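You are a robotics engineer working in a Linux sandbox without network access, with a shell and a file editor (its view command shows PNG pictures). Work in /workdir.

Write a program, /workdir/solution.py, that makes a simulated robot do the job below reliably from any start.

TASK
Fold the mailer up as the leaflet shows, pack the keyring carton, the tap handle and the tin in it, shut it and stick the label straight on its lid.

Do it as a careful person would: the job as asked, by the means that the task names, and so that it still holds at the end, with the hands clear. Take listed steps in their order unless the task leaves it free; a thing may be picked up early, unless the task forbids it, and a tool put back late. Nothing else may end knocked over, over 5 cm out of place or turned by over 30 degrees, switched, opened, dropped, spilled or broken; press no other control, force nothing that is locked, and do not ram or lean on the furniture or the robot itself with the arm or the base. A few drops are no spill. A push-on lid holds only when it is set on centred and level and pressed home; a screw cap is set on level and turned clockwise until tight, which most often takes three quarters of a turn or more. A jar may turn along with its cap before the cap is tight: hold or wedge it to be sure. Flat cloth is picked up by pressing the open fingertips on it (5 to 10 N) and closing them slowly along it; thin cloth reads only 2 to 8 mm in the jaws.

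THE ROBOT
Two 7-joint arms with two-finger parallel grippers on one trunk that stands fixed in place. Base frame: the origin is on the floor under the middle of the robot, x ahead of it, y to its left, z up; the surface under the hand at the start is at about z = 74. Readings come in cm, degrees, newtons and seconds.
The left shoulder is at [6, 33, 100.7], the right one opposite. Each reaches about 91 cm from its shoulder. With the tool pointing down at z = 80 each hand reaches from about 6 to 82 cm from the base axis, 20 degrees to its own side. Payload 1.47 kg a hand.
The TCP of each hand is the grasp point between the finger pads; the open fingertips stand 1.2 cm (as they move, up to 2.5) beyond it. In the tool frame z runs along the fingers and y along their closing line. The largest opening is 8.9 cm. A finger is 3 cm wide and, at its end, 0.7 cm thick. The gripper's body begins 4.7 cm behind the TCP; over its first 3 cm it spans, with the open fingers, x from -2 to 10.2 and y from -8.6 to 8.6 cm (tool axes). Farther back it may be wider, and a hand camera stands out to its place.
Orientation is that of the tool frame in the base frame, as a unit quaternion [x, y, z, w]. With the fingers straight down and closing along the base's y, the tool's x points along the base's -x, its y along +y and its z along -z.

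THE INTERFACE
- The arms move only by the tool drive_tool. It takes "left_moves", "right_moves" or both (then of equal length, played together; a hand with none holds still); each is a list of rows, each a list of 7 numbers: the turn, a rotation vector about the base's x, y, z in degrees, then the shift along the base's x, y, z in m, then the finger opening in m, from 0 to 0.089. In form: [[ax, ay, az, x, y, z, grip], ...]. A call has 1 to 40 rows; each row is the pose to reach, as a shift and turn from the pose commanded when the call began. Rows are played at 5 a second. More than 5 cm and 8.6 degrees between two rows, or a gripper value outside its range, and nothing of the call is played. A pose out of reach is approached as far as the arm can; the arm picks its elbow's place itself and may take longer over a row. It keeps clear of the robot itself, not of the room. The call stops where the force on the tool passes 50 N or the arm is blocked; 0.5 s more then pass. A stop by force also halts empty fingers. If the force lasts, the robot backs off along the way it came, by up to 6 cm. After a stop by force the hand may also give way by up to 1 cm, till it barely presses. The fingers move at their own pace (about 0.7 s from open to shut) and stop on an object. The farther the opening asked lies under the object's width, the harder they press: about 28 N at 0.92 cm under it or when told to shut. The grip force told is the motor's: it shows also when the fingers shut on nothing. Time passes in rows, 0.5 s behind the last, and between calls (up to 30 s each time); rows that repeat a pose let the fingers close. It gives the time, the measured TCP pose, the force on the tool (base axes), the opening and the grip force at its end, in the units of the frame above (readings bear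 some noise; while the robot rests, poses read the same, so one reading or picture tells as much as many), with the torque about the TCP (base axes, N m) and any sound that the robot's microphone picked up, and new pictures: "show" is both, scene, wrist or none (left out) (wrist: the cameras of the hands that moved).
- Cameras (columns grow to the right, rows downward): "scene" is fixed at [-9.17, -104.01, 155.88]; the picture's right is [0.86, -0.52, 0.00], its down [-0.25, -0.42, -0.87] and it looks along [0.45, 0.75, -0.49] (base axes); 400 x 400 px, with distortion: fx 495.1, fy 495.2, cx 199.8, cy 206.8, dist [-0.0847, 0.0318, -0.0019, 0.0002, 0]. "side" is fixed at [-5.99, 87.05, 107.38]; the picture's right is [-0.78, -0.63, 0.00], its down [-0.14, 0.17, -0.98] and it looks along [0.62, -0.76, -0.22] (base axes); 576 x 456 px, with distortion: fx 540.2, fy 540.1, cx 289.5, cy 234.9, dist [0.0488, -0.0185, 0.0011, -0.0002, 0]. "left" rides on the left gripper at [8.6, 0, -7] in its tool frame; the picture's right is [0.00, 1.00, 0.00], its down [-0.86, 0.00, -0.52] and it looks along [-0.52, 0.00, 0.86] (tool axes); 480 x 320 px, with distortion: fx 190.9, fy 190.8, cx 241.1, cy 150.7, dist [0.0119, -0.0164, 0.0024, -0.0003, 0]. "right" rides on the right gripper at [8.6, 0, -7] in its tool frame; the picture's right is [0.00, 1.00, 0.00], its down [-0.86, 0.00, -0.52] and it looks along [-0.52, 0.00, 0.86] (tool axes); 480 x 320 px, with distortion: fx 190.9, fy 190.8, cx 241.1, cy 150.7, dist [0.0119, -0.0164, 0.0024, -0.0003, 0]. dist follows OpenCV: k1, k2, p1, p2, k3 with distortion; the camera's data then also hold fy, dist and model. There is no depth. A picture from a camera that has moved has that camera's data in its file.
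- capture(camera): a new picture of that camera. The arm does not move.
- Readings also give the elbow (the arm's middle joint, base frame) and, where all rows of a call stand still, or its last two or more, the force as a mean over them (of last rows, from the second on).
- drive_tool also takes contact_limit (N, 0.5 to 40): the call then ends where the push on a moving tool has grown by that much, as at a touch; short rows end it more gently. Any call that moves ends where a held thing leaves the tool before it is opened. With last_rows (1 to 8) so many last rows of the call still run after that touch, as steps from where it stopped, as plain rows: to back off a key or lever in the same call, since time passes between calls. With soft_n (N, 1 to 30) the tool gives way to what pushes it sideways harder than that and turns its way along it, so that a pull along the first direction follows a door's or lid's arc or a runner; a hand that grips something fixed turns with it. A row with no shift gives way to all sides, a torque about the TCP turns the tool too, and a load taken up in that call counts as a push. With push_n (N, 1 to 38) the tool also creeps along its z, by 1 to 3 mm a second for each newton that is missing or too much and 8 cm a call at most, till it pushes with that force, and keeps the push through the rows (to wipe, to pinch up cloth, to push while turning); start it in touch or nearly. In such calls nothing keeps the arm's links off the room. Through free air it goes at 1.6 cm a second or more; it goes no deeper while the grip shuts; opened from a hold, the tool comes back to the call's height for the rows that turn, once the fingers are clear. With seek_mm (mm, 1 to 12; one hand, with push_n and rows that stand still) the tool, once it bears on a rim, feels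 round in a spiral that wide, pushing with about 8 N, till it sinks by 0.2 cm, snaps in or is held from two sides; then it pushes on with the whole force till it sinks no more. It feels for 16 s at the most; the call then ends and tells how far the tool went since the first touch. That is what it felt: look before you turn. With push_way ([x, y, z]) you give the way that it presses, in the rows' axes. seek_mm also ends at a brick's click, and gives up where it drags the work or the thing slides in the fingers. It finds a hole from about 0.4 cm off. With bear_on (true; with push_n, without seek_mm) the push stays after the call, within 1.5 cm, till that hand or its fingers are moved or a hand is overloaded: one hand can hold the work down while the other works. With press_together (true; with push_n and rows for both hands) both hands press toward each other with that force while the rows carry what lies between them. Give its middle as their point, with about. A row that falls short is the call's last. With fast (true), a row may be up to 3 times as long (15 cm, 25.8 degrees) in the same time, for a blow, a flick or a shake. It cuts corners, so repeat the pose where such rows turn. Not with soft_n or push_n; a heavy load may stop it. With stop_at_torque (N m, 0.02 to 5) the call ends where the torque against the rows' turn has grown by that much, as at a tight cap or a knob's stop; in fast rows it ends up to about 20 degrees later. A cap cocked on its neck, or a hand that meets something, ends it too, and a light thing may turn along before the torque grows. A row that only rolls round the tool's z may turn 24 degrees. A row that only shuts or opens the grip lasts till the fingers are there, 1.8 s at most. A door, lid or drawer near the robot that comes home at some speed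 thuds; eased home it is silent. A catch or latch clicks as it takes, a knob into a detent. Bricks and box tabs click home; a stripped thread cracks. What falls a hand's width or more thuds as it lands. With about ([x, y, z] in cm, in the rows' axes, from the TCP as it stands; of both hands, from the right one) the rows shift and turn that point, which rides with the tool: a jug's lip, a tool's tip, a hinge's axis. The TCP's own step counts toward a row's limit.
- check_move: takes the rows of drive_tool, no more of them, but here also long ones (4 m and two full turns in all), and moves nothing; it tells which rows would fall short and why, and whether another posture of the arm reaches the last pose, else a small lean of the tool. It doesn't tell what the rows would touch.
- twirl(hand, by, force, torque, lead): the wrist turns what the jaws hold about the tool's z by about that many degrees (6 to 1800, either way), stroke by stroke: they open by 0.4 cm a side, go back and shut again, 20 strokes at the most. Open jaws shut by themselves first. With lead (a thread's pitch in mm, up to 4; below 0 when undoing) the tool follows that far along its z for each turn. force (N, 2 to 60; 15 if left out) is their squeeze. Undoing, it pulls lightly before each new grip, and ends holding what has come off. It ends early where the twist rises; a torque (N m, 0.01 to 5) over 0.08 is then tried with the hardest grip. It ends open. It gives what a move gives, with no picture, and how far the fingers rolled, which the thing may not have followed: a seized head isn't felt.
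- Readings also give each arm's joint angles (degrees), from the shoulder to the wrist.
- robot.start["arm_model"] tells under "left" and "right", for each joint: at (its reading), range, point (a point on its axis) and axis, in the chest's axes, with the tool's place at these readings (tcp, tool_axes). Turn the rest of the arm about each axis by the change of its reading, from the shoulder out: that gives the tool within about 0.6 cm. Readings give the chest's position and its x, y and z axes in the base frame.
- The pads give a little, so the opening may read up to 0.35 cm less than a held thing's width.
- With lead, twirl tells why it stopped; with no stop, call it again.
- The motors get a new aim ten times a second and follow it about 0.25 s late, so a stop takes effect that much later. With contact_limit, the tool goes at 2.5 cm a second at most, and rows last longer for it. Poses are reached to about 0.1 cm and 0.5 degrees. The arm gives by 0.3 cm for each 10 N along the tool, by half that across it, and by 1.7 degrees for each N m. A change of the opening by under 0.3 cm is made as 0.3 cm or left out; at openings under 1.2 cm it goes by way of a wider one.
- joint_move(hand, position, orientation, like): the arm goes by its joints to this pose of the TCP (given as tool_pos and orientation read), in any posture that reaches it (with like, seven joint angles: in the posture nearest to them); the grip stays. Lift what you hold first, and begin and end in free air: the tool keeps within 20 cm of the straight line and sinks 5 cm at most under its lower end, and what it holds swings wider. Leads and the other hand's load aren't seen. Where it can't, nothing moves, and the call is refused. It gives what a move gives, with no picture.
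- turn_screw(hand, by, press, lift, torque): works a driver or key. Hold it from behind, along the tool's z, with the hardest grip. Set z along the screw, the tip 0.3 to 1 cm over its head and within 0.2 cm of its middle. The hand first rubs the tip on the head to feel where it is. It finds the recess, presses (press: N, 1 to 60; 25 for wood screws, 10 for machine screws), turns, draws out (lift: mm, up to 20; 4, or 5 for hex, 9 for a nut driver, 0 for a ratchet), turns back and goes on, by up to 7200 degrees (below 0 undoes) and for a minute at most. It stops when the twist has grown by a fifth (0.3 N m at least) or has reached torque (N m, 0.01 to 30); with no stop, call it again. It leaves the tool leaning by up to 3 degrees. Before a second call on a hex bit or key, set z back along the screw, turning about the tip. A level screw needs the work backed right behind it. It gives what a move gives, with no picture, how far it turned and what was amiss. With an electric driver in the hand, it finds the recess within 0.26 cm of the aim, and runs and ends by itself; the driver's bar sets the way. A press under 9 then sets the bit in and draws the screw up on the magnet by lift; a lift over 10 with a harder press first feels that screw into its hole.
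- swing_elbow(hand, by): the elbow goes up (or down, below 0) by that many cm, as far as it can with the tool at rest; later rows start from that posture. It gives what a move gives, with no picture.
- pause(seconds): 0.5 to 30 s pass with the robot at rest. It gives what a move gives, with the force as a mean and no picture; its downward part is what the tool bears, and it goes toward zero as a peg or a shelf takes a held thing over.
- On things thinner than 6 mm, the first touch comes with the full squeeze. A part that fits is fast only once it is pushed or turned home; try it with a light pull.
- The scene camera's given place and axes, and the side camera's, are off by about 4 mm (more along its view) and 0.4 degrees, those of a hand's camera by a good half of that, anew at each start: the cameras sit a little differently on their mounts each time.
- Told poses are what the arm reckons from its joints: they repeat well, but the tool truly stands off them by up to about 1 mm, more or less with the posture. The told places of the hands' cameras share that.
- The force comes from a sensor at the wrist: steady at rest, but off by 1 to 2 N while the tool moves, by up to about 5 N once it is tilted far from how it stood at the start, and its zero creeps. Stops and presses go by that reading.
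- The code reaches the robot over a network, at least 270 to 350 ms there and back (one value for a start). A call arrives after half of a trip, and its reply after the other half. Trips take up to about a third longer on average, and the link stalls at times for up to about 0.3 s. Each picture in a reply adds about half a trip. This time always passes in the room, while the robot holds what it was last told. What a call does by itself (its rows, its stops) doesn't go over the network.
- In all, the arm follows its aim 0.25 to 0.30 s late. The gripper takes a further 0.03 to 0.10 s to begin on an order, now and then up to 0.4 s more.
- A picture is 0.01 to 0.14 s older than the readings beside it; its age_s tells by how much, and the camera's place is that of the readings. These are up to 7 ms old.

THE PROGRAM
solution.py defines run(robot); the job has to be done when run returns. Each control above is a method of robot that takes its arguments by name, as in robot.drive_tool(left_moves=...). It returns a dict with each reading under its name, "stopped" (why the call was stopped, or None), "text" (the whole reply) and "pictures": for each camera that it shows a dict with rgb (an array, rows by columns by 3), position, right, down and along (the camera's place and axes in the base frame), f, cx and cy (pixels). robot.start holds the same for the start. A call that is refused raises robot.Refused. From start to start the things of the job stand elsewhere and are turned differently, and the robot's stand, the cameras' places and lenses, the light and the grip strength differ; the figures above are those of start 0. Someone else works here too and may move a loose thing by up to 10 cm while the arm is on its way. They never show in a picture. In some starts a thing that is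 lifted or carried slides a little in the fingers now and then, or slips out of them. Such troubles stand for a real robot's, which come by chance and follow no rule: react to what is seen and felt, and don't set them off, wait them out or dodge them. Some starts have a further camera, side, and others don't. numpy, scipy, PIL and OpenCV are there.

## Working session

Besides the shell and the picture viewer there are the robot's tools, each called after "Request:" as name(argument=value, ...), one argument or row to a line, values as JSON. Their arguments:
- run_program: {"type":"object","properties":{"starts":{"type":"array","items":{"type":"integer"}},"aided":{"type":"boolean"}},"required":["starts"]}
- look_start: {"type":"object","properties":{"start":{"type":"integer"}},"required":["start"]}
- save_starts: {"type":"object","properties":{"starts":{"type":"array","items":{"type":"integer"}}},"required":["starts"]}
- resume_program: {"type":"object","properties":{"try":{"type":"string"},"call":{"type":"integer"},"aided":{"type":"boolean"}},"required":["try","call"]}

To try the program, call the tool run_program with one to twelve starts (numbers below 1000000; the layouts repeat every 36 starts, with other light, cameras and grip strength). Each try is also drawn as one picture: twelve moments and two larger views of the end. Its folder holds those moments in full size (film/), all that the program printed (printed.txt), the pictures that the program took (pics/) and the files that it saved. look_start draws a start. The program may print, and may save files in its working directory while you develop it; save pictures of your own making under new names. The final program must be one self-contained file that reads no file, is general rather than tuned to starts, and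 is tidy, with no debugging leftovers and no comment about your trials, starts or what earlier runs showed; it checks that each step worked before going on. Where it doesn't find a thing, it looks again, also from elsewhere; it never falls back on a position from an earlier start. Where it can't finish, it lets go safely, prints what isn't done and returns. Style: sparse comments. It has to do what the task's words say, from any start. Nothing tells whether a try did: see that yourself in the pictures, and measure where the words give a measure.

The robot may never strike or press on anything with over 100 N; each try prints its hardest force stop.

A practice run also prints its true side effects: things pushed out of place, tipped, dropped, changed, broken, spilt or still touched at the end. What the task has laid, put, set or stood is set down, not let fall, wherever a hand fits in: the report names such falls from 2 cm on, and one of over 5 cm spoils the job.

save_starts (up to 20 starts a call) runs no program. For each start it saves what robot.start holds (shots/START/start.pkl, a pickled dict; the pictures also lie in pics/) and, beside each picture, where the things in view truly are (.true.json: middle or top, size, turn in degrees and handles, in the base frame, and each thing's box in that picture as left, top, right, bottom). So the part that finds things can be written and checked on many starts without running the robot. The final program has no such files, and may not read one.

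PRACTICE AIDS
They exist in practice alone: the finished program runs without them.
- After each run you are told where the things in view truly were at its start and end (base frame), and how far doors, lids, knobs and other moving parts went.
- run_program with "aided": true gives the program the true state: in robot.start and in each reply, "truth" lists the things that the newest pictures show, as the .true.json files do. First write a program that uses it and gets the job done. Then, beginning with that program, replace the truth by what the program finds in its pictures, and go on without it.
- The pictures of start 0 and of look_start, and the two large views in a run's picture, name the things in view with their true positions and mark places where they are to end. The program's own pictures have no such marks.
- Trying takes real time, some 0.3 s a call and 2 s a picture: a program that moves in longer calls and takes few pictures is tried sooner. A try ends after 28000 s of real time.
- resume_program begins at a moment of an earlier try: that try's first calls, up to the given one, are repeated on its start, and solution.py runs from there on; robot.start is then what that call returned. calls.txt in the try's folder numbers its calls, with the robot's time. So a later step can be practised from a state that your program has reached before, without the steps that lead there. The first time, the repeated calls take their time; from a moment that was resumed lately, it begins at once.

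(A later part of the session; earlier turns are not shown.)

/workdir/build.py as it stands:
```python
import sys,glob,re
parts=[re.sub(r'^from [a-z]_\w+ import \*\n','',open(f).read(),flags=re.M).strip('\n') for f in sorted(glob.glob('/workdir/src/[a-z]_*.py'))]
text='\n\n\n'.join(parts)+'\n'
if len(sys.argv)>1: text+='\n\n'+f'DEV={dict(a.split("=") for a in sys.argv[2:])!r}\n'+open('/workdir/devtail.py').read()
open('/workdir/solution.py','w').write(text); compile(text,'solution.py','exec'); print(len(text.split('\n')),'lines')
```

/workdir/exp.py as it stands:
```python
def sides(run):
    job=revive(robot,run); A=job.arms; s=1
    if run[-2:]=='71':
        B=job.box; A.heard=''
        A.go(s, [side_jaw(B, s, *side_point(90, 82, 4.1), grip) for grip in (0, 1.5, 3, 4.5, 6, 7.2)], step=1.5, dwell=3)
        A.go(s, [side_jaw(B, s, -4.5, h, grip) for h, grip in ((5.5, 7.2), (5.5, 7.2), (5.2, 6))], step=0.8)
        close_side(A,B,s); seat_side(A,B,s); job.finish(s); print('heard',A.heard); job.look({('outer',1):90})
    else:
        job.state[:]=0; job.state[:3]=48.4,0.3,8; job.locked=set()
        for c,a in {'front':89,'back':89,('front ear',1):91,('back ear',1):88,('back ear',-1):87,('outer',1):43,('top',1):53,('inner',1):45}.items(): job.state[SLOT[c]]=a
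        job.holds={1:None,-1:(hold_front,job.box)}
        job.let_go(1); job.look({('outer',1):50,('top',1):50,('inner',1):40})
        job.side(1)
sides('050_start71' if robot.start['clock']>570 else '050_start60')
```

Request:
resume_program(
  try="runs/050_start60",
  call=273,
  aided=true,
)

```text
start 60: the program ran to its end; ended at 609 s after 42 calls; force stops 0; side effects: none; picture: runs/055_start60/film.png
truly, at the start (base frame, cm): mailer middle [46.1, 0.5, 74.1], turned -88.0 degrees; keyring carton middle [74.3, 19.4, 74.8], turned -31.0 degrees; mailer inside top [46.5, 0.5, 74.3], turned -88.0 degrees; tap handle middle [49.0, 35.2, 74.9], turned 17.0 degrees; tin middle [56.3, 21.4, 74.9], turned 36.0 degrees; label middle [60.1, -34.8, 81.6], turned -126.0 degrees; mailer right outer wall middle [46.6, -12.2, 74.1], turned to -0.0 degrees (shut 90.0, open 0.0); mailer right wall top middle [46.7, -16.0, 74.1], turned to -0.0 degrees (shut 90.0, open 0.0); mailer right front ear middle [38.1, -11.1, 74.1], turned to -0.0 degrees (shut 90.0, open 0.0); mailer right back ear middle [54.9, -10.4, 74.1], turned to 0.0 degrees (shut 90.0, open 0.0); mailer right inner wall middle [46.9, -19.6, 74.1], turned to -0.0 degrees (shut 90.0, open 0.0); mailer front wall middle [37.6, 0.2, 74.1], turned to -0.0 degrees (shut 90.0, open 0.0); mailer back wall middle [54.6, 0.8, 74.1], turned to -0.0 degrees (shut 90.0, open 0.0); mailer right lid wing middle [63.4, -9.5, 74.1], turned to 0.0 degrees (shut 90.0, open 0.0); mailer lid middle [63.0, 1.2, 74.1], turned to -0.0 degrees (shut 90.0, open 0.0); mailer left front ear middle [37.2, 11.4, 74.1], turned to -0.0 degrees (shut 90.0, open 0.0)
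truly, at the end (base frame, cm): mailer middle [48.5, 0.3, 74.1], turned -81.0 degrees; keyring carton middle [67.3, 23.9, 74.8], turned -31.0 degrees; mailer inside top [48.9, 0.4, 74.3], turned -81.0 degrees; tap handle middle [49.0, 35.2, 74.9], turned 17.0 degrees; tin middle [56.8, 28.4, 74.9], turned 36.0 degrees; label middle [60.1, -34.8, 81.6], turned -126.0 degrees; mailer left lid wing middle [52.4, 11.7, 85.9], turned to 0.9 degrees (shut 90.0, open 0.0); mailer right lid wing middle [55.6, -9.5, 85.9], turned to 0.9 degrees (shut 90.0, open 0.0); mailer left wall top middle [47.2, 9.2, 80.9], turned to 92.6 degrees (shut 90.0, open 0.0); mailer right front ear middle [43.5, -11.8, 77.0], turned to 0.0 degrees (shut 90.0, open 0.0); mailer left front ear middle [42.3, 7.1, 77.9], turned to 126.9 degrees (shut 90.0, open 0.0); mailer left outer wall middle [47.1, 9.5, 77.6], turned to 89.6 degrees (shut 90.0, open 0.0); mailer left inner wall middle [47.2, 8.9, 77.6], turned to 87.8 degrees (shut 90.0, open 0.0); mailer right inner wall middle [51.5, -19.6, 74.2], turned to 0.2 degrees (shut 90.0, open 0.0); mailer tuck flap middle [54.3, 1.2, 94.0], turned to 0.0 degrees (shut 90.0, open 0.0); mailer right wall top middle [50.9, -16.0, 74.2], turned to 0.2 degrees (shut 90.0, open 0.0)
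truly, parts that move: mailer right outer wall turns from 90 (shut) to 0 (open) degrees: -0 at the start, -0 to -0 on the way, -0 at the end; mailer right wall top turns from 90 (shut) to 0 (open) degrees: -0 at the start, -0.2 to 0.2 on the way, 0.2 at the end; mailer right front ear turns from 90 (shut) to 0 (open) degrees: -0 at the start, -0 to -0 on the way, 0 at the end; mailer right back ear turns from 90 (shut) to 0 (open) degrees: 0 at the start, 0 to 87 on the way, 87 at the end; mailer right inner wall turns from 90 (shut) to 0 (open) degrees: -0 at the start, -0 to 0.2 on the way, 0.2 at the end; mailer front wall turns from 90 (shut) to 0 (open) degrees: -0 at the start, -0 to 79 on the way, 61.1 at the end; mailer back wall turns from 90 (shut) to 0 (open) degrees: -0 at the start, -0 to 87.9 on the way, 87.9 at the end; mailer right lid wing turns from 90 (shut) to 0 (open) degrees: 0 at the start, 0 to 1 on the way, 0.9 at the end
608   OVERRIDE [10]
```

```bash
cd /workdir; cut -c1-600 $(ls -d runs/*_start60 | tail -1)/log.txt
```

```text
561 LOOK @47.9,0.2,8 q0.92 err -0.2,-0.2,0.2 LOW=42 LWT=48(53) LIW=50(45)
584   right_side L 0,0,1 [FW70 LWT58] [FW70 LWT58] 0,0,1 [FW70 LOW60 LWT57] [FW70 LOW60 LWT57] 0,0,1g6.9 [FW79 LOW78 LWT32 LIW84 LFE153] [FW79 LOW78 LWT32 LIW84 LFE153] 0,-3,8g6.7 [FW78 LOW80 LWT15 LIW100 LFE152] [FW78 LOW80 LWT15 LIW101 LFE152]
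597   close_side L 0,0,0 [FW62 LOW89 LWT61 LIW101 LFE162] [FW62 LOW89 LWT61 LIW101 LFE162] 0,-1,0 [FW61 LOW90 LWT67 LIW108 LFE146] [FW61 LOW90 LWT67 LIW108 LFE146] 0,0,0g0.9 [FW61 LOW90 LWT69 LIW111 LFE126] [FW61 LOW90 LWT69 LIW111 LFE126] 0,0,0 [FW61 LOW90 LWT69 LIW111 LFE126] [FW61 LOW90 LWT69 LIW111 LFE126]
605   seat_side L 0,0,0 [FW61 LOW90 LWT69 LIW111 LFE126] [FW61 LOW90 LWT69 LIW111 LFE126] -4,5,21* [FW61 LOW90 LWT92 LIW88 LFE127] [FW61 LOW90 LWT92 LIW88 LFE127] 1,0,0 [FW61 LOW90 LWT93 LIW88 LFE127] [FW61 LOW90 LWT93 LIW88 LFE127]
608 LOOK @48.3,0.2,8 q0.79 err -0.2,-0.1,-0.6 BW=88? LFE=90(127)
608   OVERRIDE [10]
```

```bash
cd /workdir && sed -i "s/job.holds={1:None,-1:(hold_front,job.box)}/job.holds={1:None,-1:None}; job.state[3]=70/" exp.py && python3 build.py dev resume=exp.py snap=right_side,close_side
```

```text
1894 lines
```

Request:
resume_program(
  try="runs/050_start60",
  call=273,
  aided=true,
)

```text
start 60: the program ran to its end; ended at 617 s after 42 calls; force stops 0; side effects: so box front is still touched; picture: runs/056_start60/film.png
truly, at the start (base frame, cm): mailer middle [46.1, 0.5, 74.1], turned -88.0 degrees; keyring carton middle [74.3, 19.4, 74.8], turned -31.0 degrees; mailer inside top [46.5, 0.5, 74.3], turned -88.0 degrees; tap handle middle [49.0, 35.2, 74.9], turned 17.0 degrees; tin middle [56.3, 21.4, 74.9], turned 36.0 degrees; label middle [60.1, -34.8, 81.6], turned -126.0 degrees; mailer right outer wall middle [46.6, -12.2, 74.1], turned to -0.0 degrees (shut 90.0, open 0.0); mailer right wall top middle [46.7, -16.0, 74.1], turned to -0.0 degrees (shut 90.0, open 0.0); mailer right front ear middle [38.1, -11.1, 74.1], turned to -0.0 degrees (shut 90.0, open 0.0); mailer right back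 ear middle [54.9, -10.4, 74.1], turned to 0.0 degrees (shut 90.0, open 0.0); mailer right inner wall middle [46.9, -19.6, 74.1], turned to -0.0 degrees (shut 90.0, open 0.0); mailer front wall middle [37.6, 0.2, 74.1], turned to -0.0 degrees (shut 90.0, open 0.0); mailer back wall middle [54.6, 0.8, 74.1], turned to -0.0 degrees (shut 90.0, open 0.0); mailer right lid wing middle [63.4, -9.5, 74.1], turned to 0.0 degrees (shut 90.0, open 0.0); mailer lid middle [63.0, 1.2, 74.1], turned to -0.0 degrees (shut 90.0, open 0.0); mailer left front ear middle [37.2, 11.4, 74.1], turned to -0.0 degrees (shut 90.0, open 0.0)
truly, at the end (base frame, cm): mailer middle [48.1, 0.3, 74.1], turned -82.0 degrees; keyring carton middle [67.3, 23.9, 74.8], turned -31.0 degrees; mailer inside top [48.5, 0.3, 74.3], turned -82.0 degrees; tap handle middle [49.0, 35.2, 74.9], turned 17.0 degrees; tin middle [56.8, 28.4, 74.9], turned 36.0 degrees; label middle [60.1, -34.8, 81.6], turned -126.0 degrees; mailer front wall middle [43.0, -0.5, 77.5], turned to 89.3 degrees (shut 90.0, open 0.0); mailer right front ear middle [44.6, -11.6, 77.4], turned to 0.0 degrees (shut 90.0, open 0.0); mailer right back ear middle [52.5, -8.3, 77.6], turned to 87.2 degrees (shut 90.0, open 0.0); mailer right outer wall middle [49.9, -12.4, 74.2], turned to 0.1 degrees (shut 90.0, open 0.0); mailer back wall middle [53.5, 1.0, 77.6], turned to 86.0 degrees (shut 90.0, open 0.0); mailer lid middle [54.0, 1.1, 85.9], turned to 0.2 degrees (shut 90.0, open 0.0); mailer right lid wing middle [55.5, -9.5, 85.9], turned to 0.9 degrees (shut 90.0, open 0.0); mailer right wall top middle [50.5, -16.1, 74.2], turned to -0.2 degrees (shut 90.0, open 0.0); mailer left front ear middle [44.0, 8.7, 77.4], turned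 to 91.3 degrees (shut 90.0, open 0.0); mailer left back ear middle [50.0, 9.7, 77.6], turned to 88.3 degrees (shut 90.0, open 0.0)
truly, parts that move: mailer right outer wall turns from 90 (shut) to 0 (open) degrees: -0 at the start, -0 to 0.1 on the way, 0.1 at the end; mailer right wall top turns from 90 (shut) to 0 (open) degrees: -0 at the start, -0.2 to -0 on the way, -0.2 at the end; mailer right front ear turns from 90 (shut) to 0 (open) degrees: -0 at the start, -0 to -0 on the way, 0 at the end; mailer right back ear turns from 90 (shut) to 0 (open) degrees: 0 at the start, 0 to 87.3 on the way, 87.2 at the end; mailer right inner wall turns from 90 (shut) to 0 (open) degrees: -0 at the start, -0 to 0.2 on the way, 0.2 at the end; mailer front wall turns from 90 (shut) to 0 (open) degrees: -0 at the start, -0 to 90.2 on the way, 89.3 at the end; mailer back wall turns from 90 (shut) to 0 (open) degrees: -0 at the start, -0 to 86 on the way, 86 at the end; mailer right lid wing turns from 90 (shut) to 0 (open) degrees: 0 at the start, 0 to 1 on the way, 0.9 at the end
616 LOOK @48.1,0.1,8 q0.84 LOW=38? LWT=50? LIW=50?
```

```bash
cd /workdir; cut -c1-600 $(ls -d runs/*_start60 | tail -1)/log.txt | sed -E 's/(\[[^]]*\]) \[[^]]*\]/\1/g'; cat src/c_mailer.py src/f_layout.py
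```

```text
561 LOOK @47.9,0.2,8 q0.90 err -0.2,-0.2,0.2 LOW=42 LWT=51 LIW=47
573   hold_front R 0,0,3g0.3 -3,-3,17g0.3
573 LOOK @47.9,0.0,8 q0.85 FW=88
595   right_side L 0,0,1 [LOW45 LWT58] 0,0,-1 [LOW66] -1,1,0g6.8 [LOW89 LWT25 LIW82] -2,3,7g6.7 [LOW78 LWT24 LIW95]
608   close_side L 1,3,3 [LOW90 LIW104] 1,3,3 [LOW90 LWT58 LIW115] 2,4,3g0.9 [LOW90 LWT61 LIW119] 1,0,0 [LOW53 LWT32 LIW70]
613   seat_side L 0,0,1 -3,3,23 0,0,0
616 LOOK @48.1,0.1,8 q0.84 LOW=38? LWT=50? LIW=50?
from a_core import *


def mirrored(half): return half + [(u, -v) for u, v in half[::-1]]


def make_panels():
    """name: (parent, point on the crease, outward direction, outline), all as the blank lies flat."""
    panels = {
        'base': (None, None, None, mirrored([(-5.15, 9.33), (5.15, 9.33)])),
        'front': ('base', (-5.15, 0), (-1, 0), mirrored([(-5.15, 9), (-11.98, 9), (-11.98, 1), (-11.25, 0.7), (-10.98, 0.01)])),
        'back': ('base', (5.15, 0), (1, 0), mirrored([(5.15, 9), (11.98, 9)])),
        'lid': ('back', (11.98, 0), (1, 0), mirrored([(11.98, 8.22), (21.92, 8.22)])),
        'flap': ('lid', (21.92, 0), (1, 0), mirrored([(21.92, 7.8), (26.2, 7.8), (27.47, 7.27), (28, 6)]))}
    for s in HAND:
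        def add(name, parent, v, outline):
            panels[name, s] = parent, (0, s * v), (0, s), [(a, s * b) for a, b in outline]
        add('outer', 'base', 9.33, [(-5.15, 9.33), (5.15, 9.33), (5.15, 16.12), (-5.15, 16.12)])
        add('top', ('outer', s), 16.12, [(-4.8, 16.12), (4.8, 16.12), (4.8, 16.82), (-4.8, 16.82)])
        add('inner', ('top', s), 16.82, [(-4.8, 16.82), (4.8, 16.82), (4.5, 23.4), (-4.5, 23.4)])
        for name, e in (('front', -1), ('back', 1)):
            add(name + ' ear', name, 9, [(e * 5.5, 9), (e * 11.65, 9), (e * 11.65, 11.2), (e * 10.3, 13.6), (e * 5.5, 13.6)])
        add('wing', 'lid', 8.22, [(12.1, 8.22), (21, 8.22), (19, 14.1), (16.3, 14.1), (15, 12.7), (13.5, 11)])
    return panels


PANELS = make_panels()
CREASES = list(PANELS)[1:]
SLOT = {name: 3 + k for k, name in enumerate(CREASES)}
WALLS = ['front', 'back'] + [(name, s) for name in ('outer', 'top', 'inner', 'front ear', 'back ear') for s in HAND]
BLANK = [panel[3] for panel in PANELS.values()]


class Box(Frame):
    """The mailer's frame and the angles of its creases, from its state: x, y and yaw, then the angles of CREASES."""

    def __init__(self, state):
        super().__init__(state[:2], state[2])
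        self.angles = dict(zip(CREASES, state[3:]))


class Plan:
    """A raster of a level area: cell (i, j) lies at corner + (i, j) * cell."""

    def __init__(self, corner, size, cell):
        self.corner, self.cell = np.array(corner, float), cell
        self.shape = tuple(int(n / cell) + 1 for n in size)

    def points(self, z):
        grid = np.moveaxis(np.indices(self.shape), 0, -1) * self.cell + self.corner
        return np.dstack([grid, np.full(self.shape, z)])

    def paint(self, outlines):
        raster = np.zeros(self.shape, np.uint8)
        for k, outline in enumerate(outlines):
            corners = (np.array(outline)[:, 1::-1] - self.corner[::-1]) / self.cell
            cv2.fillPoly(raster, [np.round(16 * corners).astype(np.int32)], k + 1, shift=4)
        return raster

    def gaps(self, outlines):
        """The distance of each cell from the outlines; below zero inside them."""
        return self.distances(self.paint(outlines) > 0)

    def distances(self, cells):
        out, within = (np.minimum(cv2.distanceTransform(part.astype(np.uint8), cv2.DIST_L2, 5), 1e3) for part in (~cells, cells))
        return self.cell * (out - within)

    def index(self, points):
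        index = np.clip((points[..., :2] - self.corner) / self.cell + 0.5, 0, np.array(self.shape) - 1).astype(int)
        return index[..., 0], index[..., 1]

    def read(self, raster, points): return raster[self.index(points)]

    def marked(self, points):
        cells = np.zeros(self.shape, bool)
        cells[self.index(points)] = True
        return cells


def rim(outline, spacing):
    """Points along an outline, and the outward direction at each."""
    corners = np.array(outline, float)
    sides = np.roll(corners, -1, 0) - corners
    sense = np.sign(np.sum(corners[:, 0] * sides[:, 1] - corners[:, 1] * sides[:, 0]))
    rows = [[*(a + d * (k + 0.5) / n), *(sense * d[::-1] * [1, -1] / norm(d))]
            for a, d, n in zip(corners, sides, np.round(norm(sides) / spacing).astype(int)) for k in range(n)]
    return np.hsplit(np.reshape(rows, (-1, 4)), 2)


def rectangle(u0, u1, v0, v1): return [(u0, v0), (u1, v0), (u1, v1), (u0, v1)]


SHEET = Plan((-13, -25), (42, 50), 0.05)
OWNER = SHEET.paint(BLANK)


class Mailer:
    """The mailer's shape in a given state."""

    def __init__(self):
        rims = [rim(outline, 0.8) for outline in BLANK]
        self.panel = np.concatenate([np.full(len(points), k) for k, (points, _) in enumerate(rims)])
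        self.flat, self.outward = (np.concatenate(part) for part in zip(*rims))
        self.cut = SHEET.read(OWNER, self.flat + 0.17 * self.outward) == 0
        self.rings = [np.linspace(outline, np.roll(outline, -1, 0), 4, False, axis=1).reshape(-1, 2) for outline in BLANK]

    def places(self, state):
        """For each panel, the turn and shift that take the flat blank's middle plane to where it stands."""
        places = {'base': (rz(state[2]).as_matrix(), np.array([*state[:2], TABLE + CARD / 2]))}
        axes = np.cross([(*PANELS[name][2], 0) for name in CREASES], UP)
        for name, turn in zip(CREASES, Rot.from_rotvec(axes * np.radians(state[3:])[:, None]).as_matrix()):
            (M, t), point = places[PANELS[name][0]], np.array([*PANELS[name][1], 0.0])
            places[name] = M @ turn, t + M @ (point - turn @ point)
        return [np.array(part) for part in zip(*places.values())]

    def faces(self, state):
        return [t + ring @ M[:, :2].T for M, t, ring in zip(*self.places(state), self.rings)]

    def edges(self, state, eye):
        """Points on the edges of the faces turned to the eye, with the directions along and off the edge."""
        M, t = (part[self.panel] for part in self.places(state))
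        points, outward, face = t + np.einsum('nij,nj->ni', M[..., :2], self.flat), np.einsum('nij,nj->ni', M[..., :2], self.outward), M[..., 2]
        side = np.sign(np.sum((eye - points) * face, 1))[:, None]
        return points + side * face * CARD / 2, np.cross(face, outward), outward

    def depths(self, state, eye, points):
        """Where the sight lines through the points meet each panel, as parts of the way to the point."""
        M, t = self.places(state)
        start, way = np.einsum('ki,kij->kj', eye - t, M), np.einsum('ni,kij->nkj', points - eye, M)
        part = (np.sign(start[:, 2]) * CARD / 2 - start[:, 2]) / np.where(way[..., 2] == 0, 1e-9, way[..., 2])
        met = SHEET.read(OWNER, start + part[..., None] * way) == np.arange(1, len(M) + 1)
        return np.where(met & (part > 0), part, np.inf)

    def telling(self, state, eye):
        """Which edge points end a green face, as seen from the eye: on the outline, and on brown cuts within it."""
        points, along, outward = self.edges(state, eye)
        sight = (points - eye) / norm(points - eye)[:, None]
        across = np.cross(along, sight)
        broad = np.sum(across * outward, 1)
        across *= (np.sign(broad) / np.maximum(norm(across), 1e-6))[:, None]
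        seen = self.depths(state, eye, points - 0.2 * outward).min(1) > 1 - 0.15 / norm(points - eye)
        beyond = self.depths(state, eye, points + 0.45 * across).min(1)
        seen &= (np.abs(broad) > 0.2) & (beyond > 1 - 0.5 / norm(points - eye))
        outline = seen & np.isinf(beyond)
        return outline, seen & ~outline & self.cut & (np.sum(sight * outward, 1) < -0.45)
from e_moves import *


ROOM, ABOUT = Plan((10, -70), (100, 140), 0.5), Plan((-35, -55), (90, 110), 0.5)
PIVOT = 3.5


def carried(points, poses):
    """The points of a thing at each of the poses (x, y, yaw)."""
    c, s = cos(poses[..., 2:]), sin(poses[..., 2:])
    u, v = np.array(points, float).T
    return np.stack([poses[..., :1] + c * u - s * v, poses[..., 1:2] + s * u + c * v], -1)


def seen_from(poses, points):
    """The points in the frames of the poses."""
    c, s = cos(poses[..., 2:]), sin(poses[..., 2:])
    x, y = points[:, 0] - poses[..., :1], points[:, 1] - poses[..., 1:2]
    return np.stack([c * x + s * y, c * y - s * x], -1)


def lack(value, least): return np.maximum(least - value, 0)
def grid(*axes): return np.stack(np.meshgrid(*axes, indexing='ij'), -1).reshape(-1, len(axes)).astype(float)


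class Layout:
    """Plans where the blank is folded, how it gets there and where the items wait meanwhile."""

    def __init__(self, arms, edge, label, leaflet):
        self.edge, self.leaflet = edge, leaflet
        self.fixed = np.minimum(ROOM.gaps([placed(FEEDER, label)]), leaflet)
        self.feeder = np.concatenate([placed(rim(outline, 1.5)[0], label) for outline in (FEEDER, LABEL)])
        points = np.concatenate([rim(outline, 2)[0] for outline in BLANK])
        self.blank = points[ABOUT.read(ABOUT.gaps(BLANK), points) > -1.2]
        self.tall, self.low = {}, {}
        for lead in HAND:
            points = self.hand_points(arms, lead)
            self.tall[lead] = ABOUT.distances(ABOUT.marked(points[points[:, 2] < LABEL_Z + 0.5]))
            self.low[lead] = np.minimum(ABOUT.distances(ABOUT.marked(points[points[:, 2] < TABLE + 2.6])),
                                        ABOUT.gaps(BLANK + [rectangle(-5, 15, -22, 22)]))

    def hand_points(self, arms, lead):
        """Where the hands pass while folding, if the hand lead raises the back wall."""
        stages = [(lift_front, lead), (lift_back, lead), (fold_back, lead)]
        stages += [(stage, s) for s in HAND for stage in (hold_side, fold_back_ear, fold_front_ear, lift_side)]
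        points = []
        for stage, s in stages:
            for p, R, grip in rehearse(arms, Box(np.zeros(3 + len(CREASES))), s, [stage]):
                for part in hand_solids(grip):
                    points.append(p + R.apply(np.linspace(part[:, None], part[None], 4).reshape(-1, 3)))
        return np.concatenate(points)

    def work_place(self, now, items):
        """The pose (x, y, yaw) for the folding, and the hand that is to raise the back wall."""
        poses = np.r_[[now], grid(range(40, 55), np.arange(-9, 25, 1.5), range(-25, 26, 5))]
        x, y, yaw = poses[:, 0], poses[:, 1], wrap(poses[:, 2])
        rests = carried(mirrored([(-5.15, 9.33), (-4.3, 19.5), (-2.7, 25.5)]), poses)[..., 0].min(1)
        faults = lack(rests, self.edge + 1.5) + lack(ROOM.read(self.fixed, carried(self.blank, poses)).min(1), 1.5)
        faults += lack(x, 40) + lack(54, x) + 0.3 * lack(25, np.abs(yaw))
        usual = 0.1 * np.abs(x - 45) + 0.01 * (y - 2) ** 2 + 0.004 * yaw ** 2 + 1.5 * (np.arange(len(poses)) > 0)
        costs = []
        for lead in HAND:
            front = carried([(-13.5, 2 * lead), (-13.5, 6 * lead)], poses)[..., 0] - self.edge
            own = 0.5 * np.minimum(lack(front.min(1), 2.5), lack(-2.5, front.max(1)))
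            own += lack(65.3, norm(carried([(21.2, 9.9 * lead)], poses)[:, 0] - SHOULDER[lead]))
            own += lack(ABOUT.read(self.tall[lead], seen_from(poses, self.feeder)).min(1), 1.5)
            crowded = sum(ABOUT.read(self.low[lead], seen_from(poses, self.outline(item, F))).min(1) < 1.5 for item, F in items.items())
            costs.append(4 * (faults + own) + usual + 0.7 * crowded)
        side, best = np.unravel_index(np.argmin(costs), np.shape(costs))
        return poses[best], list(HAND)[side]

    def outline(self, item, F): return placed(rim(item.outline, 0.7)[0], F)

    def route(self, now, goal, items):
        """The blank's poses on its way: to a free spot, round there, and on to the goal; as poses of the pivot."""
        start, end = (np.r_[carried([(PIVOT, 0)], pose)[0], pose[2]] for pose in (now, goal))
        short, routes = wrap(end[2] - start[2]), []
        for turn in (short, short - np.copysign(360, short))[:1 + (abs(short) > 60)]:
            end = np.r_[end[:2], start[2] + turn]
            routes.append(np.linspace(start, end, 37))
            for spot in grid(range(42, 72, 3), range(-15, 28, 3)):
                for early, late in ((0, 1), (1, 1), (0, 0)):
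                    a, b = np.r_[spot, start[2] + early * turn], np.r_[spot, start[2] + late * turn]
                    legs = (start, a, b, end) if early != late else (start, (start + a) / 2, a, end)
                    routes.append(np.r_[[start], np.concatenate([np.linspace(p, q, 13)[1:] for p, q in zip(legs, legs[1:])])])
        routes = np.array(routes)
        points, steps = carried(self.blank - [PIVOT, 0], routes), norm(np.diff(routes, axis=1) * [1, 1, 0.25])
        faults = lack(ROOM.read(self.fixed, points).min(2), 2) ** 2 + lack(routes[..., 0], self.edge + 6)
        faults += lack(76, np.maximum(*(norm(routes[..., :2] - shoulder) for shoulder in SHOULDER.values())))
        crowded = sum(ROOM.read(ROOM.gaps([placed(item.outline, F)]), points).min((1, 2)) < 1 for item, F in items.items())
        return routes[np.argmin((faults[:, 1:] * steps).sum(1) * 3 + steps.sum(1) + 8 * crowded)]

    def next_drag(self, now, goal, lead, route, items):
        """(item, spot) of the next item to be drawn out of the way or nearer to the left arm, or None."""
        def blank(poses): return ROOM.gaps([placed(outline, Frame(pose[:2], pose[2])) for pose in poses for outline in BLANK])
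        swept = blank([np.r_[carried([(-PIVOT, 0)], pose)[0], pose[2]] for pose in route])
        taken = np.minimum(swept, ABOUT.read(self.low[lead], seen_from(goal[None], ROOM.points(0)[..., :2].reshape(-1, 2))).reshape(ROOM.shape))
        spots, moves, lying = grid(np.arange(28, 70, 1.5), np.arange(12, 56, 1.5)), [], blank([now])
        for item, F in items.items():
            others = ROOM.gaps([placed(other.outline, G) for other, G in items.items() if other is not item])
            shape = self.outline(item, F) - F.o[:2]

            def faults(at, spare):
                points = at[..., None, :] + shape
                return (lack(ROOM.read(taken, points).min(-1), 1 + spare) + lack(ROOM.read(others, points).min(-1), 2.3 + spare)
                        + lack(ROOM.read(self.leaflet, at), 8 + spare) + lack(64 - 2 * spare, norm(at - SHOULDER[1])))
            need = faults(F.o[:2], 0)
            gaps = ROOM.read(np.minimum(others, lying), np.linspace(F.o[:2], spots, 16)[..., None, :] + shape).min(2)
            left = faults(spots, 1.2) + lack(spots[:, 0] + shape[:, 0].min(), self.edge + 2) * 3 + 3 * lack(gaps.min(0), min(gaps[0, 0] - 0.4, 1))
            best = np.argmin(left + 0.03 * norm(spots - F.o[:2]))
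            moves.append((need, left[best], F.o[1], item, spots[best]))
        wanted = [move for move in moves if move[0] > 0.3]
        clean = [move for move in wanted if move[1] < 0.3] or [move for move in wanted if move[1] < move[0] - 0.5]
        return max(clean, key=lambda move: move[2])[3:] if clean else None
```

```bash
cd /workdir && grep -v "^[0-9]* *slide\|joint_move" runs/050_start45/log.txt | cut -c1-130 | head -70; cat src/d_eyes.py
```

```text
11 BLANK [69.0, 0.6, 199.6] err [0.1, 0.1, -0.4]
11   label 1.30 @60.1,-31.6,18 off -0.5,0.2,4
11   label 0.98 @60.5,-31.2,12 off -0.1,0.6,-2
11   find_item keyring carton 0.62 @75.3,39.4,99 off 0.4,0.3,0
11   find_item keyring carton 0.54 @76.2,37.4,18 off 1.2,-1.7,-81
11   OVERRIDE item
11   find_item tin 0.85 @55.8,34.2,0 off 0.0,0.0,0
11   find_item tin 0.36 @50.5,-16.2,0 off -5.2,-50.4,0
11   OVERRIDE item
11   find_item tap handle 0.60 @55.8,22.2,54 off 0.0,0.3,5
11   find_item tap handle 0.14 @55.4,21.8,54 off -0.4,-0.1,5
11   OVERRIDE item
11 GOAL [51.0, 15.0, 5.0] 1 edge 45.75
11 DRAG keyring carton [65.5, 45.0]
37   find_item keyring carton 0.75 @66.2,45.0,99 off 0.2,0.3,-1
37   fit_item keyring carton @66.2,44.8,99 off 0.2,0.1,-1 0.63
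37 DRAG tin [55.0, 49.5]
58   find_item tin 0.61 @55.0,49.5,0 off 0.0,0.1,0
58   fit_item tin @55.1,49.2,0 off 0.1,-0.2,0 0.71
58 DRAG tap handle [56.5, 42.0]
79   find_item tap handle 0.45 @56.5,42.0,54 off -0.1,0.1,5
79   fit_item tap handle @56.6,41.8,49 off -0.0,-0.1,-0 0.94
79 DRAG tin [53.5, 49.5]
99   find_item tin 0.77 @53.5,49.8,0 off 0.0,0.1,0
99   fit_item tin @53.6,49.7,0 off 0.1,0.1,0 0.56
141 BLANK [68.9, 7.4, 223.9] err [0.0, -0.1, -0.1]
184 BLANK [67.8, 12.9, 246.2] err [0.1, -0.1, 0.2]
226 BLANK [66.0, 16.8, 266.1] err [0.0, -0.1, 0.1]
270 BLANK [63.1, 19.1, 287.5] err [0.1, -0.0, 0.1]
270 DRAG keyring carton [64.0, 54.0]
293   find_item keyring carton 0.55 @64.2,54.2,99 off 0.5,0.2,-1
293   fit_item keyring carton @64.0,53.9,99 off 0.2,-0.1,-1 0.72
336 BLANK [60.9, 19.6, 304.9] err [0.0, -0.1, -0.1]
381 BLANK [57.1, 18.7, 327.3] err [0.0, 0.0, -0.2]
422 BLANK [55.0, 17.2, 340.5] err [0.0, 0.0, -0.1]
462 BLANK [53.5, 16.3, 349.6] err [0.0, 0.0, -0.4]
462 DRAG tap handle [67.0, 45.0]
484   find_item tap handle 0.56 @56.0,43.8,36 off 0.2,-0.0,0
484   fit_item tap handle @55.8,43.8,36 off 0.0,-0.0,0 0.87
486   find_item tap handle 0.55 @56.1,43.8,36 off 0.3,-0.0,0
486   fit_item tap handle @55.8,43.7,36 off -0.0,-0.1,-0 0.93
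525 BLANK [52.3, 15.3, 356.9] err [0.0, -0.0, -0.1]
525 DRAG tap handle [67.0, 45.0]
548   find_item tap handle 0.69 @67.2,45.0,36 off 0.2,0.1,0
548   fit_item tap handle @67.1,44.9,36 off 0.1,0.0,-0 0.98
554 Stopped, because the mailer couldn't be brought within reach. Not done: folding the mailer, packing, shutting the lid, labelli
from c_mailer import *


def block(x, y, z): return np.array([(a, b, c) for a in x for b in y for c in z], float)


def hand_solids(opening):
    """The gripper with its camera, as the corners of convex pieces in the tool's frame."""
    half, tip = opening / 2, tip_length(opening)
    parts = [block((-2.2, 3.9), (-5.5, 5.5), (-4.5, -7.5)), block((-5.9, 3.9), (-5.5, 5.5), (-7.5, -14)),
             block((3.9, 10.4), (-2.4, 2.4), (-6.3, -13))]
    for e in (1, -1):
        knuckle = block((-1.7, 1.7), (e * (half - 0.2), e * (half + 1.5)), (tip - 4.3,))
        parts.append(np.r_[knuckle, block((-1.7, 1.7), (e * (half - 0.2), e * (half + 0.9)), (tip + 0.15,))])
        parts.append(np.r_[knuckle, block((-2.1, 2.1), (0, e * (6.2 + 0.58 * half)), (tip - 6.3, -7))])
    return parts


def robot_solids(arms):
    solids = []
    for s in HAND:
        p, R = arms.pose(s)
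        solids += [p + R.apply(part) for part in hand_solids(arms.opening(s))]
        joints = arms.chains[s].place(arms.joints(s))[2][0]
        bones = [joints[0] - 30 * UP, joints[0], joints[3], joints[5], joints[6] - R.apply([0, 0, 9]), p - R.apply([0, 0, 17])]
        for a, b, r in zip(bones, bones[1:], (7, 7, 6, 5.5, 4.5)):
            ball = np.r_[block(*[(-r, r)] * 3) * 0.65, 1.1 * r * np.eye(3), -1.1 * r * np.eye(3)]
            solids += [np.r_[a + (b - a) * t + ball, a + (b - a) * (t + 0.25) + ball] for t in (0, 0.25, 0.5, 0.75)]
    return solids


def lookup(image, pixels, outside=0.0):
    shape, pixels = pixels.shape[:-1], pixels.reshape(-1, 2).astype(np.float32)
    padded = np.r_[pixels, np.zeros((-len(pixels) % 1024, 2), np.float32)].reshape(-1, 1024, 2)
    values = cv2.remap(image, padded, None, cv2.INTER_LINEAR, borderValue=(outside,) * 4)
    return values.reshape(-1, *image.shape[2:])[:len(pixels)].reshape(shape + image.shape[2:])


class View:
    """A picture. mount is the camera's error, shared by its pictures: a shift and a turn in its own axes."""

    def __init__(self, name, picture, mount, solids):
        self.name, self.mount, self.eye = name, mount, np.array(picture['position'], float)
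        self.axes = np.array([picture[k] for k in ('right', 'down', 'along')], float)
        self.focal, self.middle = np.array([picture['f'], picture.get('fy', picture['f'])]), np.array([picture['cx'], picture['cy']]) - 0.5
        self.scale = (max(self.eye[2] - TABLE, 20) / picture['f']) ** 2
        self.lens = picture.get('dist', np.zeros(5))
        self.rgb = cv2.GaussianBlur(picture['rgb'].astype(np.float32), (0, 0), 0.6)
        r, g, b = np.moveaxis(self.rgb, -1, 0)
        self.tint = g - r
        self.green = np.clip(np.minimum(g - r, 2 * (g - b)) / (g + r + 20) / 0.1 - 0.4, 0, 1)
        self.robot = np.full(r.shape, 1e3, np.float32)
        for depth, solid in sorted(((norm(solid - self.eye).min(), solid) for solid in solids), key=lambda d: -d[0]):
            if ((solid - self.eye) @ self.axes[2]).min() > 0.8:
                cv2.fillConvexPoly(self.robot, cv2.convexHull(np.round(self.project(solid)).astype(np.int32)), float(depth))
        self.robot = cv2.erode(self.robot, np.ones((5, 5)))
        self.votes = (2 * self.green - 1) * (self.robot > 900)
        brown = cv2.morphologyEx((r - g) / (r + g + 20), cv2.MORPH_TOPHAT, np.ones((11, 11)))
        self.cuts = cv2.GaussianBlur(cv2.dilate(np.clip(brown / 0.1 - 0.5, 0, 1), np.ones((5, 5))), (0, 0), 1.2)

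    def project(self, points, change=0):
        mount = self.mount + change
        d = ((points - self.eye) @ self.axes.T - mount[:3]) @ Rot.from_rotvec(np.radians(mount[3:])).as_matrix()
        x, y = (d[..., k] / np.maximum(d[..., 2], 0.1) for k in (0, 1))
        k1, k2, p1, p2, k3 = self.lens
        r2 = np.minimum(x * x + y * y, 2.6)
        bent = 1 + r2 * (k1 + r2 * (k2 + r2 * k3))
        x, y = np.clip(x, -9, 9), np.clip(y, -9, 9)
        return np.stack([x * bent + 2 * p1 * x * y + p2 * (r2 + 2 * x * x),
                         y * bent + 2 * p2 * x * y + p1 * (r2 + 2 * y * y)], -1) * self.focal + self.middle

    def silhouette(self, faces):
        pixels, mask = np.round(16 * self.project(np.concatenate(faces))).astype(np.int32), np.zeros(self.green.shape, np.uint8)
        for face in np.split(pixels, np.cumsum([len(face) for face in faces[:-1]])):
            cv2.fillPoly(mask, [face], 1, shift=4)
        return mask

    def shows(self, points):
        pixels = self.project(points)
        inside = ((pixels > 2) & (pixels < np.array(self.robot.shape[::-1]) - 3)).all(-1)
        return inside & (lookup(self.robot, pixels) > norm(points - self.eye) + 2)

    def across(self, points, along, outward):
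        """The pixels of edge points, and the outward direction across the edge in the picture."""
        pixels = self.project(points)
        normal = (self.project(points + 0.1 * along) - pixels)[:, ::-1] * [1, -1]
        normal *= np.sign(np.sum(normal * (self.project(points + 0.1 * outward) - pixels), 1))[:, None]
        return pixels, normal / np.maximum(norm(normal), 1e-9)[:, None]

    def steps(self, image, inside, pixels, normal, reach):
        """Where within reach the image falls most steeply going outward, and by how much."""
        way = np.arange(-reach - 2, reach + 2.01, 0.5)
        line = pixels[:, None] + way[:, None] * normal[:, None]
        values, held = lookup(image, line), lookup(inside, line)
        fall = values[:, :-4] - values[:, 4:]
        a, b, c = fall[:, :-2], fall[:, 1:-1], fall[:, 2:]
        peak = np.maximum(b, 0) * (b >= a) * (b >= c) * (held[:, :-6] > 0.5)
        place = way[3:-3] + 0.25 * (c - a) / np.maximum(2 * b - a - c, 1e-3)
        best = np.arange(len(peak)), (peak * np.exp(-0.5 * (way[3:-3] / reach) ** 2)).argmax(1)
        return np.clip(place[best], -reach - 1, reach + 1), peak[best]


def refine(views, edges, chosen, contrast, start, spread, reaches, calibrate=False):
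    """Fits a shape's state to the edges in the views; with calibrate, the cameras' mounts too.

    Returns the state, its standard errors and the share of the edge points that were found in their place.
    """
    free, state = np.flatnonzero(spread), start.astype(float)
    mounts = {view.name: view.mount for view in views} if calibrate else {}
    prior = 1 / np.concatenate([spread[free]] + [np.repeat([0.22, 0.22] if name in HAND.values() else [0.5, 0.4], 3) for name in mounts])
    for reach in reaches:
        normal_matrix, found = np.diag(prior ** 2), []
        gradient = prior ** 2 * np.concatenate([(start - state)[free]] + [-mount for mount in mounts.values()])
        for view in views:
            points, along, outward = edges(state, view.eye)
            keep = chosen(state, view.eye) & view.shows(points)
            if keep.sum() < 5:
                continue
            points = points[keep]
            pixels, normal = view.across(points, along[keep], outward[keep])
            span = max(1.5, round(2 * reach * view.focal[0] / np.median(norm(points - view.eye))) / 2)
            miss, fall = view.steps(*contrast(view), pixels, normal, span)
            moved = [view.project(edges(state + 0.01 * np.eye(len(state))[k], view.eye)[0][keep]) for k in free]
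            moved += [view.project(points, 0.01 * (name == view.name) * row) for name in mounts for row in np.eye(6)]
            J = np.sum((np.array(moved) - pixels) * normal, 2).T / 0.01
            slack = max(0.6, span / 3)
            weight = np.clip(fall / 12 - 0.4, 0, 1) / (1 + (miss / slack) ** 2) / (4 * slack ** 2)
            normal_matrix += J.T @ (weight[:, None] * J)
            gradient += J.T @ (weight * miss)
            found += list((fall > 6) & (np.abs(miss) < 1.3))
        change = np.linalg.solve(normal_matrix, gradient)
        state[free] += change[:len(free)]
        for mount, part in zip(mounts.values(), change[len(free):].reshape(-1, 6)):
            mount += part
    errors = np.zeros(len(state))
    errors[free] = np.sqrt(np.diag(np.linalg.inv(normal_matrix)))[:len(free)]
    return state, errors, np.mean(found) if len(found) > 20 else 0


@dataclass(eq=False)
class Item:
    name: str
    outline: list
    width: float
    squeeze: float
    thick: float
    period: int  # the turn after which it looks the same
    hue: tuple
    pitch: int  # of the hand that holds it
    u: float  # its place and turn in the box
    turn: int


CARTON = Item('keyring carton', rectangle(-4.25, 4.25, -2.5, 2.5), 5.0, 1, 1.7, 180, (0, 3), 8, 0.45, 0)
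TIN = Item('tin', [2.7 * ray(a) for a in range(0, 360, 15)], 5.4, 1, 1.8, 0, (-6, -3), 8, -0.3, 0)
HANDLE = Item('tap handle', mirrored([(-6.45, 0.85), (-4.3, 0.85), (-4.3, 1.05), (6.45, 1.45)]), 2.6, 1.6, 1.8, 360, (8, 0), 0, -0.5, 90)
ITEMS = CARTON, TIN, HANDLE
LABEL, LABEL_Z = rectangle(-2.2, 2.2, -4.45, 4.45), TABLE + 7.55
FEEDER = rectangle(0.2, 12, -6, 6)
HUES = np.array([[1, 0, 1 / 3], [-1, 1, 1 / 3], [0, -1, 1 / 3]])


def around(point, radius, cell): return Plan(point[:2] - radius, (2 * radius, 2 * radius), cell)
def placed(outline, frame): return frame.at(np.c_[outline, np.zeros(len(outline))])[:, :2]


def match(plan, layers, yaws, z):
    """The frame at which the sum over the layers (image, outlines, from gap, to gap) of the image's mean in that band is highest."""
    best = -np.inf, None
    radius = plan.cell * np.ceil(max(norm(np.concatenate(outlines)).max() + far for _, outlines, _, far in layers) / plan.cell + 1)
    patch = Plan((-radius, -radius), (2 * radius + 1e-6,) * 2, plan.cell)
    for yaw in yaws:
        score = 0
        for image, outlines, near, far in layers:
            gaps = patch.gaps([placed(outline, Frame((0, 0), yaw)) for outline in outlines])
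            band = ((gaps > near) & (gaps <= far)).astype(np.float32)
            score = score + cv2.filter2D(image.astype(np.float32), -1, band / band.sum(), borderType=cv2.BORDER_REPLICATE)
        if score.max() > best[0]:
            best = score.max(), Frame(plan.corner + plan.cell * np.array(np.unravel_index(score.argmax(), score.shape)), yaw, z)
    return best


def whiteness(view):
    white = cv2.morphologyEx(view.rgb.min(2), cv2.MORPH_CLOSE, np.ones((5, 5)))
    return white, np.ones_like(white)


class Eyes:
    def __init__(self, arms):
        self.arms, self.mailer, self.mounts = arms, Mailer(), {}
        self.fixed = [name for name in arms.robot.start['pictures'] if name not in HAND.values()]

    def take(self, name):
        picture = self.arms.robot.capture(camera=name)['pictures'][name]
        return View(name, picture, self.mounts.setdefault(name, np.zeros(6)), robot_solids(self.arms))

    def search(self, views, state, span, yaws):
        """The mailer's state with the place and yaw, among those near, at which its outline has green within and none without."""
        steps = np.arange(-span, span + 0.1, 1.2)
        shifts = np.array([(x, y, 0) for x in steps for y in steps])
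        best = -np.inf, state
        for yaw in yaws:
            trial, score = np.r_[state[:2], yaw, state[3:]], np.zeros(len(shifts))
            for view in views:
                keep = np.flatnonzero(self.mailer.telling(trial, view.eye)[0])[::3]
                points, _, outward = (part[keep] for part in self.mailer.edges(trial, view.eye))
                inner, outer = (lookup(view.green, view.project(points + gap * outward + shifts[:, None])) for gap in (-1.1, 1.1))
                score += (inner - outer).sum(1)
            if score.max() > best[0]:
                best = score.max(), trial + np.pad(shifts[score.argmax()], (0, len(state) - 3))
        return best[1]

    def fit(self, views, state, spread, reaches=(1.2, 0.8, 0.5, 0.3, 0.3), calibrate=False):
        return refine(views, self.mailer.edges, lambda *at: np.any(self.mailer.telling(*at), 0),
                      lambda view: (view.tint, view.green), state, spread, reaches, calibrate)

    def agreement(self, views, state):
        """How well a state explains the green in the views, and the brown cut edges on it; about in cm2."""
        faces, score = self.mailer.faces(state), 0
        for view in views:
            mask = view.silhouette(faces)
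            score += cv2.mean(view.votes, mask)[0] * cv2.countNonZero(mask) * view.scale
            points = self.mailer.edges(state, view.eye)[0]
            points = points[self.mailer.telling(state, view.eye)[1] & view.shows(points)]
            score += np.sum(lookup(view.cuts, view.project(points)) - 0.3) if len(points) else 0
        return score

    def quality(self, views, state):
        """How much greener the views are just within the state's silhouette than just outside it; 1 at best."""
        faces, bands = self.mailer.faces(state), ([0], [0])
        for view in views:
            mask = view.silhouette(faces) * 2.0 - 1
            for band, side in zip(bands, (1, -1)):
                depth = cv2.distanceTransform((side * mask > 0).astype(np.uint8), cv2.DIST_L2, 3)
                band += list(view.green[(depth > 2) & (depth < 7) & (view.robot > 900)])
        return np.mean(bands[0]) - np.mean(bands[1])

    def scan(self, views, state, before, names):
        """Tries each of the named creases at all angles; without a sign to the contrary it stays as it was before."""
        for name in names:
            trials = np.tile(state, (36, 1))
            trials[:, SLOT[name]] = np.r_[before[SLOT[name]], state[SLOT[name]], np.arange(-45, 121, 5)]
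            scores = [self.agreement(views, trial) for trial in trials]
            state = trials[np.argmax(scores - 0.02 * np.abs(trials[:, SLOT[name]] - before[SLOT[name]]))]
        return state

    def track(self, views, before, expected):
        """The mailer's state after a move that should have brought creases to the expected angles, or None."""
        guess = before.copy()
        guess[[SLOT[name] for name in expected]] = list(expected.values())
        tray = min(guess[SLOT['inner', s]] for s in HAND) > 70
        doubt = np.array([1.5, 1.5, 5] + [8 if name in expected else 1 if tray and name in WALLS else 3 for name in CREASES])

        def best(states): return max(states, key=partial(self.agreement, views))
        def fitted(state): return self.fit(views, state, doubt, (1.5, 1, 0.6, 0.4, 0.3))[0]
        starts, names = [guess, before][:1 + bool(expected)], list(expected)
        for _ in range(2):
            state = fitted(self.scan(views, best(map(fitted, starts)), before, names))
            if self.quality(views, state) > 0.55:
                return state
            starts = [self.search(views, start, 12, start[2] + np.arange(-40, 41, 5)) for start in starts] + [state]
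            names += [name for name in ('back', 'lid', 'front') if name not in names]

    def green_map(self, views, plan):
        """Where the table is green in the pictures that show it."""
        points = plan.points(TABLE)
        shown = [view.shows(points) for view in views]
        return sum(lookup(view.green, view.project(points)) * k for view, k in zip(views, shown)) > 0.6 * sum(shown)

    def find_blank(self, views):
        """The flat blank's state, or None."""
        plan = Plan((15, -60), (80, 120), 0.5)
        green = cv2.morphologyEx(self.green_map(views, plan).astype(np.uint8), cv2.MORPH_OPEN, np.ones((9, 9)))
        count, _, stats, middles = cv2.connectedComponentsWithStats(green)
        if count < 2:
            return None
        middle = plan.corner + plan.cell * middles[1 + stats[1:, cv2.CC_STAT_AREA].argmax()][::-1]
        state = self.search(views[-2:], np.r_[middle, np.zeros(1 + len(CREASES))], 9.6, range(0, 360, 6))
        state, _, found = self.fit(views, state, np.r_[3, 3, 6, np.zeros(len(CREASES))], (2, 1.5, 1, 0.5, 0.3, 0.3), True)
        return state if found > 0.6 else None

    def table_edge(self, views):
        """The x at which the warm colour of the table begins."""
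        plan, rise = Plan((15, -45), (45, 90), 0.25), 0
        points = plan.points(TABLE)
        for view in views:
            pixels = view.project(points)
            r, _, b = np.moveaxis(lookup(view.rgb, pixels), -1, 0)
            warm, clear = (r - b) / (r + b + 30), view.shows(points) & (lookup(view.green, pixels) < 0.1)
            rise = rise + (np.clip(warm[4:] - warm[:-4], -0.08, 0.08) * (clear[4:] & clear[:-4])).sum(1)
        return plan.corner[0] + plan.cell * (2 + np.convolve(rise, np.ones(3), 'same').argmax())

    def table_colour(self, view, edge):
        points = Plan((edge + 2, -45), (42, 90), 1.0).points(TABLE)
        pixels = view.project(points[view.shows(points)])
        colours = np.log(lookup(view.rgb, pixels[lookup(view.green, pixels) < 0.1]) + 10)
        if len(colours) < 50:
            return None
        colours = colours[np.argsort(colours[:, 0] - colours[:, 2])][len(colours) // 4:]
        return np.median(colours, 0)

    def unlike_table(self, view, points, edge, cell):
        """How each point's colour differs from that of the table about it: in two hues and in brightness."""
        colour = self.table_colour(view, edge)
        if colour is None:
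            return np.zeros(points.shape), np.zeros(points.shape[:2], bool)
        shown = view.shows(points)
        off = (np.log(lookup(view.rgb, view.project(points)) + 10) - colour) @ HUES
        plain = (shown & (norm(off[..., :2] * [1.5, 1]) < 0.1) & (np.abs(off[..., 2]) < 0.6)).astype(float)
        def smooth(image): return cv2.GaussianBlur(image, (0, 0), 4 / cell)
        return off - smooth(off * plain[..., None]) / (smooth(plain)[..., None] + 0.01), shown

    def find_item(self, item, view, plan, edge, state):
        """(score, frame) of the place in the plan that looks most like the item."""
        points = plan.points(TABLE + 1.1)
        off, shown = self.unlike_table(view, points, edge, plan.cell)
        odd = np.clip(np.maximum(norm(off[..., :2] * [1.5, 1]) / 0.12, np.maximum(off[..., 2] / 0.2, -off[..., 2] / 0.5)) - 0.4, 0, 1)
        hue = np.clip(off[..., :2] @ item.hue, 0, 1)
        card = np.isfinite(self.mailer.depths(state, view.eye, points[::2, ::2].reshape(-1, 3)).min(1))
        card = cv2.resize(card.reshape(points[::2, ::2].shape[:2]).astype(np.uint8), plan.shape[::-1]) > 0
        odd[card & (lookup(view.green, view.project(points)) > 0.2)] = 0
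        layers = [(np.where(shown, odd * (0.6 + 0.4 * hue), 0.3), [item.outline], -9, 0), (-np.where(shown, odd, 0.3), [item.outline], 0.2, 1.5)]
        return match(plan, layers, np.arange(0, item.period or 1, 9), TABLE)

    def fit_item(self, item, view, frame, reach=1):
        """The item's frame, fitted to its silhouette, and the share of that which was found."""
        flat, outward = rim(item.outline, 0.35)

        def edges(state, eye):
            F = Frame(state[:2], state[2], frame.o[2])
            points, out = F.at(np.c_[flat, np.zeros(len(flat))]), F.R.apply(np.c_[outward, np.zeros(len(flat))])
            high = np.sum((eye - points) * out, 1) < 0
            return points + np.where(high, item.thick, 0)[:, None] * UP, np.cross(UP, out), out
        start = np.r_[frame.o[:2], frame.yaw]
        points, _, out = edges(start, view.eye)
        ring = (points + 1.2 * out)[view.shows(points + 1.2 * out)]
        if len(ring) < 10:
            return frame, 0
        logs = np.log(view.rgb + 10)
        off = (logs - np.median(lookup(logs, view.project(ring)), 0)) @ HUES
        odd = np.minimum(np.maximum(norm(off[..., :2] * [1.5, 1]) / 0.12, off[..., 2] / 0.2), 2).astype(np.float32)
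        state, _, found = refine([view], edges, lambda *_: True, lambda _: (25 * odd, odd), start, np.array([1.5, 1.5, 15 * bool(item.period)]), (reach, 0.7, 0.5, 0.3, 0.3))
        return Frame(state[:2], state[2], frame.o[2]), found

    def find_leaflet(self, view, plan, known):
        """The distance from the leaflet, which shows by the green of its pictures."""
        green = self.green_map([view], plan) & (plan.gaps(known) > 2.5)
        return plan.distances(cv2.morphologyEx(green.astype(np.uint8), cv2.MORPH_OPEN, np.ones((4, 4))) > 0) - 4

    def find_label(self, view, plan, edge):
        """(score, frame) of the label, white at the front of its dark grey feeder."""
        points = plan.points(LABEL_Z)
        colour = self.table_colour(view, edge)
        if colour is None:
            return -np.inf, None
        below = view.eye + (points - view.eye) * (view.eye[2] - TABLE) / (view.eye[2] - LABEL_Z)
        pixels = view.project(points)
        shown = view.shows(points) & (below[..., 0] > edge - 1) & (lookup(view.green, pixels) < 0.3)
        r, _, b = np.moveaxis(np.log(lookup(view.rgb, pixels) + 10) - colour, -1, 0)
        dark = np.clip(-r / 0.4, 0, 1) * np.clip((b - r) / 0.15, 0, 1) * shown
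        white = np.clip((np.log(lookup(whiteness(view)[0], pixels) + 10) - colour[2]) / 0.3, 0, 1) * shown
        layers = [(dark, [rectangle(2.8, 12, -6, 6)], -9, 0), (0.5 * white - 0.7 * dark * (1 - white), [LABEL], -9, 0), (-0.5 * dark, [FEEDER], 0.5, 3)]
        return match(plan, layers, range(-72, 73, 6), LABEL_Z)

    def fit_label(self, view, frame, reaches=(1, 0.7, 0.4, 0.25, 0.25)):
        """The label's frame, fitted to its edges, and the share of them that was found."""
        flat, outward = rim(LABEL, 0.3)
        keep = (flat[:, 0] < -0.6) | (flat[:, 0] > 1.1)
        def edges(state, _):
            F = Frame(state[:2], state[2], frame.o[2])
            out = F.R.apply(np.c_[outward, np.zeros(len(flat))])
            return F.at(np.c_[flat, np.zeros(len(flat))]), np.cross(UP, out), out
        state, _, found = refine([view], edges, lambda *_: keep, whiteness, np.r_[frame.o[:2], frame.yaw], np.array([1.5, 1.5, 10]), reaches)
        return Frame(state[:2], state[2], frame.o[2]), found
```

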